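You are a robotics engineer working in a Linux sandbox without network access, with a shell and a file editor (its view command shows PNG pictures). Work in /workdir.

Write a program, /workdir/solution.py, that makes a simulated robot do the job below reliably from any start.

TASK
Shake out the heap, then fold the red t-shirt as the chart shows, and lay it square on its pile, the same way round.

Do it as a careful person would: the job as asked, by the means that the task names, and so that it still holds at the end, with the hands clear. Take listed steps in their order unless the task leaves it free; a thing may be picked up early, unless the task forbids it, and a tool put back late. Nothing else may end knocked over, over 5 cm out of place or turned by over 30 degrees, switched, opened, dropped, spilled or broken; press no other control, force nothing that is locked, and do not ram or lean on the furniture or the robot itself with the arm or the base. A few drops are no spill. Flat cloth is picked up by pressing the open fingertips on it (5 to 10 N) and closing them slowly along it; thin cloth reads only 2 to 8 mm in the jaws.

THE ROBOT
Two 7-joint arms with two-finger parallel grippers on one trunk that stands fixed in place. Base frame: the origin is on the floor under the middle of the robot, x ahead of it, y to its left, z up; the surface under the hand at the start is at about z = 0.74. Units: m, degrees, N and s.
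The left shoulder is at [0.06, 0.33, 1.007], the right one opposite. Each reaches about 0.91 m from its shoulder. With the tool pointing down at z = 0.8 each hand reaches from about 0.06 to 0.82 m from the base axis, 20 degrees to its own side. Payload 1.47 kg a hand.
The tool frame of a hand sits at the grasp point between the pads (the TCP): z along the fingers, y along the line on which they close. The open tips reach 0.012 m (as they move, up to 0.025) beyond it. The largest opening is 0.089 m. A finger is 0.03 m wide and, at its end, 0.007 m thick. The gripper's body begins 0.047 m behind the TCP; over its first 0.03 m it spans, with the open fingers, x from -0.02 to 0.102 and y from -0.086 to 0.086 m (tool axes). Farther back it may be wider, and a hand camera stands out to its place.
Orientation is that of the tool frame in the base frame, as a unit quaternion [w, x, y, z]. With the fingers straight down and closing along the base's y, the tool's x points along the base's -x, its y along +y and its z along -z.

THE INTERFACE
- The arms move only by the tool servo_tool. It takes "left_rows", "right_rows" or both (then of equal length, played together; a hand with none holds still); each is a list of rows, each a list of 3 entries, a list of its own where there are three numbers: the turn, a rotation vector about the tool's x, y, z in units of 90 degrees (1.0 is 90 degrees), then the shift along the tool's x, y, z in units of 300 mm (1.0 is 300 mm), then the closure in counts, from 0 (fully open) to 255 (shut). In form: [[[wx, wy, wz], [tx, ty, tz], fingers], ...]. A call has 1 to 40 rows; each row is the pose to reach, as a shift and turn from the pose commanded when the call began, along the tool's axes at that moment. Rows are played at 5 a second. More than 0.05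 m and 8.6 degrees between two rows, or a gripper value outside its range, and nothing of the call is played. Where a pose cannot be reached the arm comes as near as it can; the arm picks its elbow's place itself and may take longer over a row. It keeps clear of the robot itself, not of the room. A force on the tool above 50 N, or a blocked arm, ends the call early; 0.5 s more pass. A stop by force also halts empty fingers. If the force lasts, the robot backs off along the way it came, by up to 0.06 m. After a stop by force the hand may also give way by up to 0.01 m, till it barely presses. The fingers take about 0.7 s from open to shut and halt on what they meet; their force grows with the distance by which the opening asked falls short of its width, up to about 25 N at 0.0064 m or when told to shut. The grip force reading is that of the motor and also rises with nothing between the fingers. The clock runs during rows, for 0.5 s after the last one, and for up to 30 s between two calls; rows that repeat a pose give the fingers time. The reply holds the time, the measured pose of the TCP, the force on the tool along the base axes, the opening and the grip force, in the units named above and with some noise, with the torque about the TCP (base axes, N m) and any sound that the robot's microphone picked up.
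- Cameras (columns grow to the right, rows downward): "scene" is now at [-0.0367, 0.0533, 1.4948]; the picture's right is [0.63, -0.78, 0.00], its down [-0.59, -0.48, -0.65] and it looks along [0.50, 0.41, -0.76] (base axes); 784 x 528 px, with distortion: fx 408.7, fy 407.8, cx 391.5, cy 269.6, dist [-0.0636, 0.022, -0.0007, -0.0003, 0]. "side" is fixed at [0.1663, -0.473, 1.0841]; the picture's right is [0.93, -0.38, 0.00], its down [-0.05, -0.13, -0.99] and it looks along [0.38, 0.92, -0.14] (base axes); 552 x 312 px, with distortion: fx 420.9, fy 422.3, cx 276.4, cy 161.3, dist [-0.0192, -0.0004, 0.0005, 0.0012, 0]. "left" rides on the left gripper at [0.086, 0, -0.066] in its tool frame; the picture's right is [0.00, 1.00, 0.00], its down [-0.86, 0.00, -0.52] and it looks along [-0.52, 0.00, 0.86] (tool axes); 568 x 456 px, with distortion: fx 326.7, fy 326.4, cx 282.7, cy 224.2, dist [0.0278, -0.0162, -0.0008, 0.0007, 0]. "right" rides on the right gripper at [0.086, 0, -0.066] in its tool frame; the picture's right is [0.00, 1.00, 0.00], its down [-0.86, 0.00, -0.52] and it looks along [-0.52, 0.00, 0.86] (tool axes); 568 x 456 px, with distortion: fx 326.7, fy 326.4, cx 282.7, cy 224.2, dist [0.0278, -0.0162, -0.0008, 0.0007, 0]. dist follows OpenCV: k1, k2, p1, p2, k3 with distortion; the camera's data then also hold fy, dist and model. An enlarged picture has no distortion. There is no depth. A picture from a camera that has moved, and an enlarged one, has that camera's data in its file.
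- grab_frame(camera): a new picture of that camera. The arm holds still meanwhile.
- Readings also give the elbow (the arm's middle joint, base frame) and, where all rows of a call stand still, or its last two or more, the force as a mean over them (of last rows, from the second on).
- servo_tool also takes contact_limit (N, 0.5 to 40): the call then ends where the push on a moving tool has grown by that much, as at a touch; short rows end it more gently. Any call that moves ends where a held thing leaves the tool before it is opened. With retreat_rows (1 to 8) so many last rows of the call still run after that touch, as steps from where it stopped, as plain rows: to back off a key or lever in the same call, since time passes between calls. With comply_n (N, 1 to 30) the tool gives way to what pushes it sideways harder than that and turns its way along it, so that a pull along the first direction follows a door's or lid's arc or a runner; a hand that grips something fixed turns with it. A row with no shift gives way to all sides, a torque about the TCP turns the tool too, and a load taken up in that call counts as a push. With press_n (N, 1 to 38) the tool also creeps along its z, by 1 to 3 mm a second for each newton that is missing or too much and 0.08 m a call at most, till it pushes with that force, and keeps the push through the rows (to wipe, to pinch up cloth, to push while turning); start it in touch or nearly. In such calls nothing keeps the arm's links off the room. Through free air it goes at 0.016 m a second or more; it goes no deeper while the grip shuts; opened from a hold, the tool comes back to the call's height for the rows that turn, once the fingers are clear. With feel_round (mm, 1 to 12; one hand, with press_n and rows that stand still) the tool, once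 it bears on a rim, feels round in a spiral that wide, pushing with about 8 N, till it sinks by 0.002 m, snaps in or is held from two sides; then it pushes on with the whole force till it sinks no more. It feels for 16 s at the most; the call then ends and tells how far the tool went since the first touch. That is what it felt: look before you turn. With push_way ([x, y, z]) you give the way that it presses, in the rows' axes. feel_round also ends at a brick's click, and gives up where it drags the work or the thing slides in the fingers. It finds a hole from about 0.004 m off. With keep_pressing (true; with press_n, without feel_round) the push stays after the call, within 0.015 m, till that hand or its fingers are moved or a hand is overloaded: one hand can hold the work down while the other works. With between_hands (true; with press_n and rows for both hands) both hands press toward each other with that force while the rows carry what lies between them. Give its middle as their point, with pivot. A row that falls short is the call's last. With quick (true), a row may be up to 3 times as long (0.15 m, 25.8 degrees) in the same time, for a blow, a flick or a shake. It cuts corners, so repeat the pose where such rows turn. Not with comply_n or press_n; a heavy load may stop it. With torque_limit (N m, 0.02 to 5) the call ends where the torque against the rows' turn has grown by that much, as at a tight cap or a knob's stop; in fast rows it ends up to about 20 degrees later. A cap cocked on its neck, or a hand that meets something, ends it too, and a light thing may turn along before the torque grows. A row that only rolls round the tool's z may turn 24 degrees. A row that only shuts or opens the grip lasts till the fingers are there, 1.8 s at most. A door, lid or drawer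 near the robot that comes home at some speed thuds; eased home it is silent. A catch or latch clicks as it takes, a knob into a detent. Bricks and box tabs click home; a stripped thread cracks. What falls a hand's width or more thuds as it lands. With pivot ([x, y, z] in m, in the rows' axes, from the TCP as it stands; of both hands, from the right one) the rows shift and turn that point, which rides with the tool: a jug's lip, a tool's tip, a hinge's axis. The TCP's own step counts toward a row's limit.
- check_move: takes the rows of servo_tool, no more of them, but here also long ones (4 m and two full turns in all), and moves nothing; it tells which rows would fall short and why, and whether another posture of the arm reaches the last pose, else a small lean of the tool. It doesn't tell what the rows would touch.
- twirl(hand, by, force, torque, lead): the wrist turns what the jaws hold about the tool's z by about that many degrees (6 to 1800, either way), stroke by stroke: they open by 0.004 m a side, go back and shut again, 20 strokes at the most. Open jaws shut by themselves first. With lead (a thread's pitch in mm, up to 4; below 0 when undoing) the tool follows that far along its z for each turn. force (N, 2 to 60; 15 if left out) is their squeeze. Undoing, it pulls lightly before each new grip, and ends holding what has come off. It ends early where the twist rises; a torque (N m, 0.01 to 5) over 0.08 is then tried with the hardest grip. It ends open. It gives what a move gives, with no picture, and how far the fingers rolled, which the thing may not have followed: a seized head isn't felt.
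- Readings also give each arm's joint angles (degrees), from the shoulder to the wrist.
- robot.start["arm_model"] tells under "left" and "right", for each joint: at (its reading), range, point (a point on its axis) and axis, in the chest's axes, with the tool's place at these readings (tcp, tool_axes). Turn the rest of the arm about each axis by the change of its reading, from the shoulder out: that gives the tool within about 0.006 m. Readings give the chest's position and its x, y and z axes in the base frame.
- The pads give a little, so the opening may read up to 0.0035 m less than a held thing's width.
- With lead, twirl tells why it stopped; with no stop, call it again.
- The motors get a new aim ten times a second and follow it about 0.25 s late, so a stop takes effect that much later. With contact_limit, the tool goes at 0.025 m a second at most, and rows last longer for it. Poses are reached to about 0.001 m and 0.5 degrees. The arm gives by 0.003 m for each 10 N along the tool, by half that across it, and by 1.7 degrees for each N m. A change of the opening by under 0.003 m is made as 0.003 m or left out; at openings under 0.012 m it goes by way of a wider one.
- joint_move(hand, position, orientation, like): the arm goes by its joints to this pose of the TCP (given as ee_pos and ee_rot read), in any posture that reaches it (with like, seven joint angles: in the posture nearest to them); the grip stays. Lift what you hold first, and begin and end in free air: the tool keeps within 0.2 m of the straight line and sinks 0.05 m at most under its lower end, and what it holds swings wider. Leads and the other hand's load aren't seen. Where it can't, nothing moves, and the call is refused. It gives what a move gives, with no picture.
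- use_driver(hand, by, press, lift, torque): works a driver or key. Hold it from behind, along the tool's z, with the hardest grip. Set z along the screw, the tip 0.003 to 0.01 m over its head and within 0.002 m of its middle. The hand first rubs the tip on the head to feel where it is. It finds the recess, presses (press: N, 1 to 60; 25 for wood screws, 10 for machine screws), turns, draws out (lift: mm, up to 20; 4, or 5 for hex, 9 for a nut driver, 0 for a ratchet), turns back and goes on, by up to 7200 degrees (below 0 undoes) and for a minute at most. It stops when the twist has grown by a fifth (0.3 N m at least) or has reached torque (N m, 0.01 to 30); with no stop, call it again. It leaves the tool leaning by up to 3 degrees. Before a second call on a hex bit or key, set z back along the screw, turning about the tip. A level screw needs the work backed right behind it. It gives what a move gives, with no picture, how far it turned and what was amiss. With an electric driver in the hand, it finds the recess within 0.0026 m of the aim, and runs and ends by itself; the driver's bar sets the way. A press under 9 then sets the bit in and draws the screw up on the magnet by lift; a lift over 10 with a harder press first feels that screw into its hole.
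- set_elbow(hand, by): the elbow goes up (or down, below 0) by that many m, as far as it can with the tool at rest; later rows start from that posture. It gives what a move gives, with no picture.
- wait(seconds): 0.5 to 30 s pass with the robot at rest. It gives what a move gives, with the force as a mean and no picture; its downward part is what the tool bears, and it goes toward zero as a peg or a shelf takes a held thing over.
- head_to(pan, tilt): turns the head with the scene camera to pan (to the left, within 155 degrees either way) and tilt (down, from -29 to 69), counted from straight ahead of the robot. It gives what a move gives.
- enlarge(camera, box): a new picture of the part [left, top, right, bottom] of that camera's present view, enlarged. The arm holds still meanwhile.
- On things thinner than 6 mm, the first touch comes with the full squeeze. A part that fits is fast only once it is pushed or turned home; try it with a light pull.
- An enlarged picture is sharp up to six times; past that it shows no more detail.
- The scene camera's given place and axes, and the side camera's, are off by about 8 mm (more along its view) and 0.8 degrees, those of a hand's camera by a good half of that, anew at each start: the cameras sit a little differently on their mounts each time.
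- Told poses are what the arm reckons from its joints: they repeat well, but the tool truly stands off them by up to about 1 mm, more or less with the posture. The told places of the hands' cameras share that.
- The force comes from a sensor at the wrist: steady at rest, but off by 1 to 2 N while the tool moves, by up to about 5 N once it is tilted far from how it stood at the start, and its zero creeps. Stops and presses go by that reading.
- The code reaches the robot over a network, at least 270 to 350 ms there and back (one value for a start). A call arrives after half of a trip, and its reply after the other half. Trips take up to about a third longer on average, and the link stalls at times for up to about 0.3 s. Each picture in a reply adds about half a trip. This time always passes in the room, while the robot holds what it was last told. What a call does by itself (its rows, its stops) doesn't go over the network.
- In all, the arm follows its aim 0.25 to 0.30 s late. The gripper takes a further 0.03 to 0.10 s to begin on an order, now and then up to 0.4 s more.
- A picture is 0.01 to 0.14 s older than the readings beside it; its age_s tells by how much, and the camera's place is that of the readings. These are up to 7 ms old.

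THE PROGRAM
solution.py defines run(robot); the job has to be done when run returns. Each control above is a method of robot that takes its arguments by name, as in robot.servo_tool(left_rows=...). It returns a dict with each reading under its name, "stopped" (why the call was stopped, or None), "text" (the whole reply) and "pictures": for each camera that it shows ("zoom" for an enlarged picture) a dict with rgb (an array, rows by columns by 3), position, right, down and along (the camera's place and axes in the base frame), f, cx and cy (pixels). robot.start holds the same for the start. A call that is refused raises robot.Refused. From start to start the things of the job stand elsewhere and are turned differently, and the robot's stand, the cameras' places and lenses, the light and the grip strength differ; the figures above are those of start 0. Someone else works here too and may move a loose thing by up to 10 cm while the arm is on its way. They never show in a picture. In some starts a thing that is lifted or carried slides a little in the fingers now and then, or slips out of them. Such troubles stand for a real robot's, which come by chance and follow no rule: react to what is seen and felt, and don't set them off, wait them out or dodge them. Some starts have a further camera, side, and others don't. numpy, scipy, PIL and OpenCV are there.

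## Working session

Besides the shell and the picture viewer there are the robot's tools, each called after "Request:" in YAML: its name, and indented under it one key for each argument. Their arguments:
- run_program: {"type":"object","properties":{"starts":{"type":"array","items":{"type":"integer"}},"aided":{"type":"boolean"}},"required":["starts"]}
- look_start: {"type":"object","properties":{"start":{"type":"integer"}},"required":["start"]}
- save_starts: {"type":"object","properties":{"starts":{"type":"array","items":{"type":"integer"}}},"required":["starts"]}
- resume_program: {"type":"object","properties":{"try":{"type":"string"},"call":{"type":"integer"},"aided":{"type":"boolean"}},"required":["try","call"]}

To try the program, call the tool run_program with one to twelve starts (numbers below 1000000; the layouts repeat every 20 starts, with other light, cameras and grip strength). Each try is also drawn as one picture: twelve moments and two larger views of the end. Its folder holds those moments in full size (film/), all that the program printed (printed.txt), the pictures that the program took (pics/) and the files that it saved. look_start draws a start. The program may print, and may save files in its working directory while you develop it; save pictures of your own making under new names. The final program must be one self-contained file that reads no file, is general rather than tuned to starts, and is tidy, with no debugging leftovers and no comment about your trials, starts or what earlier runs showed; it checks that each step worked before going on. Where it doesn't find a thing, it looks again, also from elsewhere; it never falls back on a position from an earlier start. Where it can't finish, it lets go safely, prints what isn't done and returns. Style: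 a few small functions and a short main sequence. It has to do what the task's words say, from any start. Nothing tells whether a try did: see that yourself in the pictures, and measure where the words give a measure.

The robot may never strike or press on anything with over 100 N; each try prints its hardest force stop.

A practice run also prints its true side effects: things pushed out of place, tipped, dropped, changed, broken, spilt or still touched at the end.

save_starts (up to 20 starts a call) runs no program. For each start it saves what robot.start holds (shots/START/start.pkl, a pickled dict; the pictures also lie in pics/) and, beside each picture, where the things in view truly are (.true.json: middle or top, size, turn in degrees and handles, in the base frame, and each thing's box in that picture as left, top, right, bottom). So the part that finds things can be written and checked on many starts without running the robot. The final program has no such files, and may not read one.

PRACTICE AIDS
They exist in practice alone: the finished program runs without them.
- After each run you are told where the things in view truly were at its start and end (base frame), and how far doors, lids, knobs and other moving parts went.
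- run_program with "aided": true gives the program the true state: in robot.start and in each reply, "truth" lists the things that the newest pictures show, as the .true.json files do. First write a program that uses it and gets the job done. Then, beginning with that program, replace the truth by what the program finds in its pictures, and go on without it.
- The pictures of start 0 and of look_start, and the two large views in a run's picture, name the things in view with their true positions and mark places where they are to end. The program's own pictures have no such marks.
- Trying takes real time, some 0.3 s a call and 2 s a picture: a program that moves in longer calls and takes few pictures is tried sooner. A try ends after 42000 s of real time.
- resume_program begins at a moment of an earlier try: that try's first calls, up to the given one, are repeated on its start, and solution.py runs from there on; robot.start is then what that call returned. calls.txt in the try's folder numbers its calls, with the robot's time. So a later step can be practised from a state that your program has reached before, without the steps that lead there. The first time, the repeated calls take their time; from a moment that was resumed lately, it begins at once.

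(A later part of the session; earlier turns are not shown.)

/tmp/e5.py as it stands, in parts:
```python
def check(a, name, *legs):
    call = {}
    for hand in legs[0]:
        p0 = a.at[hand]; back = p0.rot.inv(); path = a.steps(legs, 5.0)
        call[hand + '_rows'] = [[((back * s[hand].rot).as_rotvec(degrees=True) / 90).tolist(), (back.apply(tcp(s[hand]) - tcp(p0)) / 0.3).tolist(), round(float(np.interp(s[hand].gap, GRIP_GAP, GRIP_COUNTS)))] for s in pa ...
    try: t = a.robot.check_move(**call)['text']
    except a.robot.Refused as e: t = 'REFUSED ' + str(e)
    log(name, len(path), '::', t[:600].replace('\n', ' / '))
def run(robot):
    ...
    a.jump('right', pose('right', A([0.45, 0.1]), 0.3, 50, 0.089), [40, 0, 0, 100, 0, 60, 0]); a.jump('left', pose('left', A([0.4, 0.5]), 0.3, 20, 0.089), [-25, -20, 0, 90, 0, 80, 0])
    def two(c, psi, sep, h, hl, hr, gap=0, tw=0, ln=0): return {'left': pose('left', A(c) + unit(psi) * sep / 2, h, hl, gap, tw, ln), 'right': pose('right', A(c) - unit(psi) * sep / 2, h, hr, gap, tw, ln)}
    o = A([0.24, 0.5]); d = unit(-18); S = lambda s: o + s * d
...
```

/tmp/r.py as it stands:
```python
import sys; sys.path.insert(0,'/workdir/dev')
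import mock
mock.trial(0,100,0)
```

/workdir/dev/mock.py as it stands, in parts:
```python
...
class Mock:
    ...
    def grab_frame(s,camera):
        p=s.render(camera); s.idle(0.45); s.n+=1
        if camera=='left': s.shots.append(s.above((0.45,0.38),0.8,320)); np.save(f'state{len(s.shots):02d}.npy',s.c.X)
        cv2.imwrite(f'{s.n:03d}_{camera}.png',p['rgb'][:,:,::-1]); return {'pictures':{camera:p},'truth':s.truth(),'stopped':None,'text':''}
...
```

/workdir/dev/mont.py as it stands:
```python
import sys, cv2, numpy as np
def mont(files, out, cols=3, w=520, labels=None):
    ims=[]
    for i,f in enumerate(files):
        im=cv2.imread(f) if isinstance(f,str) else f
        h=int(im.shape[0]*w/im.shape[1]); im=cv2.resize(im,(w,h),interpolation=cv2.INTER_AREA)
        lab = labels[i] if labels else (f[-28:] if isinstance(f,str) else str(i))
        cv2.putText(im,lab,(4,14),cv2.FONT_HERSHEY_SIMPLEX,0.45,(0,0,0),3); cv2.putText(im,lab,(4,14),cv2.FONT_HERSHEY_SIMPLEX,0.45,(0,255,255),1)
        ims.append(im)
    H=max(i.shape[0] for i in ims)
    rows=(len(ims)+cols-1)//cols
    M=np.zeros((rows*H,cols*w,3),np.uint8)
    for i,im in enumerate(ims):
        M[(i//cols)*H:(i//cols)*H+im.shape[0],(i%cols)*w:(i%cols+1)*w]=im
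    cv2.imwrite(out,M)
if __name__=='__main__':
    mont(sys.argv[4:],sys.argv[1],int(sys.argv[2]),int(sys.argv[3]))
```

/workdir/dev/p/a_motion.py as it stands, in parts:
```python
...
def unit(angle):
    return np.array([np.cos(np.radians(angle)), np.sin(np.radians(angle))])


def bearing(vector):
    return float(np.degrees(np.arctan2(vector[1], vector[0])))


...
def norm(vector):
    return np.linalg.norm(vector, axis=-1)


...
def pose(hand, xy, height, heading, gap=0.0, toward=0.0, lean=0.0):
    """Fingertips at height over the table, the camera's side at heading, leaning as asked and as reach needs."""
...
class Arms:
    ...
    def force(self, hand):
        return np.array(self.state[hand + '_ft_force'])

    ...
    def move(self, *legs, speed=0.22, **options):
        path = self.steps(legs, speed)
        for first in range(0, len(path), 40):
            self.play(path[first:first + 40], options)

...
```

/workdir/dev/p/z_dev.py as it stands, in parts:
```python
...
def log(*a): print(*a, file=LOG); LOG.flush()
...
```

```bash
cd /workdir; cut -c1-700 runs/006_start0/log.txt; python3 dev/mont.py dev/m1.png 4 390 runs/006_start0/pics/0[12]*.png
```

```text
lay away 0 6 :: every row is in reach
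lay away 0.04 6 :: every row is in reach
lay away 0.08 6 :: every row is in reach
cross 0.43 0.46 0 6 :: every row is in reach
cross 0.46 0.42 0 6 :: every row is in reach
cross 0.43 0.44 12 6 :: every row is in reach
regrasp 0.43 180 6 :: every row is in reach
regrasp 0.46 180 6 :: every row is in reach
regrasp 0.43 192 6 :: every row is in reach
hem 0.15 50 6 :: left hand would fall short: row 5 (row 5: the arm would meet the other arm; short by 0.009 m and 23.0 degrees; another posture of the arm reaches the last pose) / right hand would fall short: row 4, 5 (row 4: the arm would meet the other arm; short by 0.067 m and 7.0 degrees; another posture of the arm reaches the last pose)
hem 0.15 72 6 :: left hand would fall short: row 5 (row 5: the arm would meet the other arm; short by 0.009 m and 23.0 degrees; another posture of the arm reaches the last pose) / right hand would fall short: row 4, 5 (row 4: the arm would meet the other arm; short by 0.067 m and 7.0 degrees; another posture of the arm reaches the last pose)
pile 0.15 6 :: every row is in reach
hem 0.13 50 6 :: left hand would fall short: row 5 (row 5: the arm would meet the other arm; short by 0.008 m and 20.0 degrees; another posture of the arm reaches the last pose) / right hand would fall short: row 4, 5 (row 4: the arm would meet the other arm; short by 0.066 m and 7.0 degrees; another posture of the arm reaches the last pose)
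hem 0.13 72 6 :: left hand would fall short: row 5 (row 5: the arm would meet the other arm; short by 0.01 m and 27.0 degrees; another posture of the arm reaches the last pose) / right hand would fall short: row 4, 5 (row 4: the arm would meet the other arm; short by 0.067 m and 7.0 degrees; another posture of the arm reaches the last pose)
pile 0.13 6 :: every row is in reach
hem 0.11 50 6 :: left hand would fall short: row 5 (row 5: the arm would meet the other arm; short by 0.009 m and 23.0 degrees; another posture of the arm reaches the last pose) / right hand would fall short: row 4, 5 (row 4: the arm would meet the other arm; short by 0.067 m and 7.0 degrees; another posture of the arm reaches the last pose)
hem 0.11 72 6 :: right hand would fall short: row 4, 5 (row 4: the arm would meet the other arm; short by 0.075 m and 8.0 degrees; another posture of the arm reaches the last pose)
pile 0.11 6 :: left hand would fall short: row 5 (row 5: the arm would meet the robot's body; short by 0.011 m and 2.0 degrees; another posture of the arm reaches the last pose)
  t15.9 r45 n8  |l [0.452 0.396 1.041] e1 F[-0.3, -0.1, 0.5] o0.0 q[-25, -16, 13, 117, 4, 79, 60] |r [0.389 0.205 1.041] e1 F[0.0, 0.1, 0.6] o0.0 q[55, 34, 6, 54, -3, 91, -12]
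  t17.5 r48 n1  |l [0.442 0.37  1.042] e4 F[3.2, 8.2, 2.2] o0.03 q[-23, -18, 14, 118, 6, 80, 61] |r [0.399 0.233 1.041] e1 F[-3.2, -8.4, -1.9] o0.03 q[55, 32, 6, 58, -3, 81, -12]
close1
  t20.9 r57 n1  |l [0.443 0.37  1.041] e4 F[3.4, 8.8, 2.4] o0.0 q[-23, -18, 14, 118, 6, 80, 61] |r [0.4   0.233 1.041] e2 F[-2.9, -8.8, -2.1] o0.0 q[55, 32, 6, 60, -4, 80, -11]
open1
  t22.3 r60 n1  |l [0.443 0.37  1.042] e4 F[3.0, 8.5, 2.3] o0.03 q[-23, -18, 14, 118, 6, 80, 61] |r [0.4   0.234 1.041] e2 F[-3.0, -8.2, -2.2] o0.03 q[55, 32, 6, 59, -4, 81, -12]
close3
  t23.9 r62 n3  |l [0.442 0.37  1.041] e4 F[3.3, 8.9, 2.4] o0.0 q[-23, -18, 14, 119, 6, 80, 61] |r [0.399 0.233 1.041] e1 F[-3.6, -8.6, -1.5] o0.0 q[55, 32, 6, 59, -3, 81, -12]
open
  t25.3 r65 n1  |l [0.443 0.37  1.041] e4 F[3.4, 8.7, 2.1] o0.03 q[-23, -18, 14, 119, 6, 80, 61] |r [0.399 0.234 1.041] e1 F[-3.7, -8.4, -1.6] o0.03 q[55, 32, 6, 58, -3, 81, -12]
close3m
  t26.8 r67 n3  |l [0.442 0.37  1.045] e3 F[2.8, 7.5, 2.6] o0.0 q[-23, -18, 14, 118, 6, 81, 61] |r [0.4   0.233 1.043] e2 F[-2.8, -7.2, -2.5] o0.0 q[55, 32, 6, 59, -3, 80, -12]
  t29.3 r72 n26  |l [0.66  0.527 1.069] e272 F[0.0, -0.2, 0.3] o0.0 q[-20, 49, 7, 23, -6, 108, 55]
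    ASTRAY time: 29.3 / left_ee_pos: [0.66, 0.5275, 1.0934] / left_ee_rot: [-0.001, 0.807, 0.59, -0.002] / left_ft_force: [0.0, -0.2, 0.3] / left_torque: [0.03, 0.0, -0.01] / left_opening: 0.0 / left_grip_force: 20.3 / left_joint angles: [-19.8, 49.0, 7.0, 22.9, -5.5, 108.5, 55.4] / left_elbow: [0.3019, 0.4111, 1.1601] / left hand out of reach, approached as far as the arm can: row 7 (row 7: the arm is stretched; short by 0.035 m and 0.0 degrees) / right_ee_pos: [0.3972, 0.231, 1.0694] / right_ee_rot: [-0.027, 0.807, 0.586, 0.064] / right_ft_force: [-0.1, -0.1, -0.1] / right_torque: [0.01, -0.01, 0.0] / right_opening: 0.0 / right_grip_force: 20.4 / right_joint angles: [55.4, 32.9, 6.2, 57.0,
[0.6599, 0.5274, 1.0936]
  t32.3 r77 n1  |l [0.659 0.527 1.071] e18 F[0.2, -0.2, 0.1] o0.0 q[-19, 51, 7, 18, -6, 111, 55]
time: 32.3
left_ee_pos: [0.6594, 0.5267, 1.0954]
left_ee_rot: [0.0, 0.807, 0.59, 0.0]
left_ft_force: [0.2, -0.2, 0.1]
left_torque: [0.03, 0.02, -0.01]
left_opening: 0.0
left_grip_force: 20.5
left_joint angles: [-19.4, 51.3, 6.8, 18.1, -5.7, 110.7, 55.2]
left_elbow: [0.309, 0.411, 1.149]
left hand out of reach, approached as far as the arm can: row 1 (row 1: the arm is stretched; short by 0.018 m and 0.0 degrees)
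right_ee_pos: [0.3973, 0.231, 1.0694]
right_ee_rot: [-0.027, 0.807, 0.586, 0.064]
right_ft_force: [0.1, -0.2, 0.0]
right_torque: [0.02, 0.02, 0.0]
right_opening: 0.0
right_grip_force: 20.4
right_joint angles: [55.4, 32.9, 6.2, 57.0, -3.6, 82.2, -11.4]
right_elbow: [0.1711, -0.16, 1.2249]
left joints allow a turn about the tool's z of: [230.0, -120.0]
chest position: [-0.0001, 0.0001, 1.0071]
chest axes: [[1.0, 0.0, 0.0], [0.0, 1.0, 0.0], [0.0, 0.0, 1.0]]
head pan, tilt: [39.2, 49.6]
```

View /workdir/dev/m1.png

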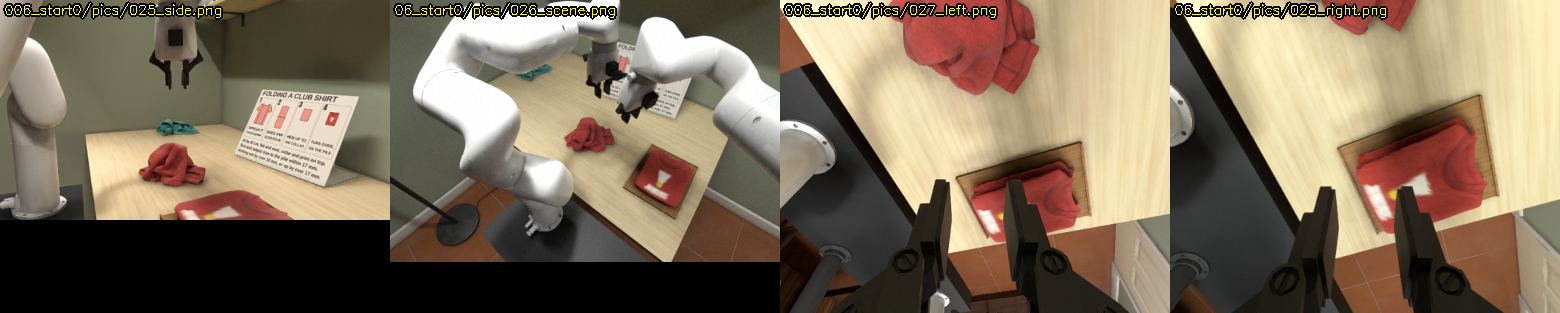

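```bash
cd /workdir; python3 - <<'E'
s=open('/tmp/e5.py').read()
s=s[:s.index("    def two(")]+'''    def two(c, psi, sep, h, hl, hr, gap=0, vl=15, vr=15, tw=0, ln=0):
        out = {}
        for k, sg, hd, v in (('left', 1, hl, vl), ('right', -1, hr, vr)):
            w = -sg * v * unit(psi) + ln * unit(tw); out[k] = pose(k, A(c) + sg * unit(psi) * sep / 2, h, hd, gap, bearing(w), norm(w))
        return out
    d = unit(-18)
    for o in (A([0.24, 0.5]), A([0.22, 0.47]), A([0.26, 0.5]), A([0.26, 0.53])):
        S = lambda s: o + s * d
        for ln in (0, 12, -20):
            check(a, f'near {o} {ln}', two(S(0.22), 72, 0.14, 0.12, 72, 72), two(S(0.03), 72, 0.14, 0.02, 72, 72, 0, 15, 15, -18, ln), two(S(0.02), 72, 0.14, 0.003, 72, 72, .045, 15, 15, -18, ln), two(S(0.02), 72, 0.14, 0.1, 72, 72, .045, 15, 15, -18, ln))
    for x, y, psi in ((0.255, 0.03, 90), (0.26, 0.08, 79), (0.3, 0.03, 106), (0.36, 0.02, 117)):
        for ln in (0, 20, 35):
            check(a, f'pile {x} {y} {ln}', two([0.45, 0.07], 90, 0.14, 0.25, 90, 90), two([x, y], psi, 0.14, 0.06, psi, psi, .04, 15, 15, psi - 90, ln), two(A([x, y]) - 0.03 * unit(psi - 90), psi, 0.14, 0.1, psi, psi, .04, 15, 15, psi - 90, ln))
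    c = [0.42, 0.25]
    a.move(two(c, 72, 0.2, 0.3, 72, 72))
    for vl, vr, hr in ((15, 15, 72), (0, 20, 72), (10, 10, 72), (0, 30, 50)):
        log('V', vl, vr, hr); a.move(two(c, 72, 0.17, 0.3, 72, hr, 0.04, vl, vr))
        for sep in (0.14, 0.125, 0.11, 0.095):
            a.move(two(c, 72, sep, 0.3, 72, hr, 0.04, vl, vr), speed=0.05)
            if norm(a.force('left')) > 2.5: break
        log('  sep', sep, a.force('left'))
        if vl == 15: robot.grab_frame(camera='scene')
'''
open('/tmp/e6.py','w').write(s)
E
cat dev/p/a_motion.py dev/p/z_dev.py /tmp/e6.py > solution.py; python3 /tmp/r.py 2>&1 | tail -3 | cut -c1-200
```

```text
trial 0 100 0 {'edges_mm': [384.0, -32.0, -339.0, 27.0], 'top': 0.791, 'neck': [-0.373, 0.106], 'chest_z': 0.767, 'maxf': 0, 't': 42, 'busy': 4} real 5
```

Request:
run_program:
  starts: [0]

```text
start 0: the program ran to its end; ended at 40 s after 46 calls; force stops 0; side effects: none; picture: runs/007_start0/film.png
truly, at the start (base frame, m): red t-shirt middle [0.443, 0.434, 0.772], its own corners (two of the hem, then the upper outer ends) [[0.364, 0.43, 0.741], [0.436, 0.439, 0.741], [0.492, 0.336, 0.741], [0.388, 0.511, 0.741]], the middle of its top edge [0.527, 0.412, 0.745], 20% lying open; folded red t-shirt middle [0.465, 0.06, 0.779], turned -86.0 degrees; folded red t-shirt middle [0.477, 0.066, 0.758], turned -89.0 degrees; shirt board middle [0.47, 0.065, 0.746], turned -87.0 degrees
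truly, at the end (base frame, m): red t-shirt middle [0.443, 0.434, 0.772], its own corners (two of the hem, then the upper outer ends) [[0.364, 0.43, 0.741], [0.436, 0.439, 0.741], [0.492, 0.336, 0.741], [0.388, 0.511, 0.741]], the middle of its top edge [0.527, 0.412, 0.745], 20% lying open; folded red t-shirt middle [0.465, 0.06, 0.779], turned -86.0 degrees; folded red t-shirt middle [0.477, 0.066, 0.758], turned -89.0 degrees; shirt board middle [0.47, 0.065, 0.746], turned -87.0 degrees
```

```bash
cd /workdir; grep -v "^  t" runs/007_start0/log.txt | sed 's/another posture of the arm reaches the last pose//g; s/ hand would fall short//g' | cut -c1-260
```

```text
near [0.24 0.5 ] 0 4 :: every row is in reach
near [0.24 0.5 ] 12 4 :: left: row 3 (row 3: the arm would meet the other arm; short by 0.009 m and 0.0 degrees; ) / right: row 2, 3 (row 2: the arm would meet the other arm; short by 0.01 m and 0.0 degrees; no clear posture reaches the last pose from here; it
near [0.24 0.5 ] -20 4 :: every row is in reach
near [0.22 0.47] 0 4 :: every row is in reach
near [0.22 0.47] 12 4 :: left: row 4 (row 4: the arm would meet the other arm; short by 0.086 m and 0.0 degrees; ) / right: row 2, 3, 4 (row 2: the arm would meet the other arm; short by 0.021 m and 1.0 degrees; no clear posture reaches the last pose from here
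near [0.22 0.47] -20 4 :: every row is in reach
near [0.26 0.5 ] 0 4 :: every row is in reach
near [0.26 0.5 ] 12 4 :: every row is in reach
near [0.26 0.5 ] -20 4 :: every row is in reach
near [0.26 0.53] 0 4 :: every row is in reach
near [0.26 0.53] 12 4 :: left: row 3, 4 (row 3: the arm would meet the other arm; short by 0.008 m and 0.0 degrees; ) / right: row 4 (row 4: the arm would meet the other arm; short by 0.086 m and 0.0 degrees; no clear posture reaches the last pose from here; i
near [0.26 0.53] -20 4 :: every row is in reach
pile 0.255 0.03 0 3 :: every row is in reach
pile 0.255 0.03 20 3 :: every row is in reach
pile 0.255 0.03 35 3 :: every row is in reach
pile 0.26 0.08 0 3 :: every row is in reach
pile 0.26 0.08 20 3 :: every row is in reach
pile 0.26 0.08 35 3 :: left: row 3 (row 3: the arm would meet the robot's body; short by 0.05 m and 90.0 degrees; no clear posture reaches the last pose from here)
pile 0.3 0.03 0 3 :: every row is in reach
pile 0.3 0.03 20 3 :: every row is in reach
pile 0.3 0.03 35 3 :: left: row 2, 3 (row 2: the arm would meet the robot's body; short by 0.022 m and 3.0 degrees; )
pile 0.36 0.02 0 3 :: every row is in reach
pile 0.36 0.02 20 3 :: every row is in reach
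pile 0.36 0.02 35 3 :: every row is in reach
V 15 15 72
  sep 0.095 [1.  0.9 0.6]
V 0 20 72
  sep 0.11 [1.9 5.4 1.2]
V 10 10 72
  sep 0.11 [2.7 7.8 0.7]
V 0 30 50
  sep 0.095 [0.  0.  0.4]
```

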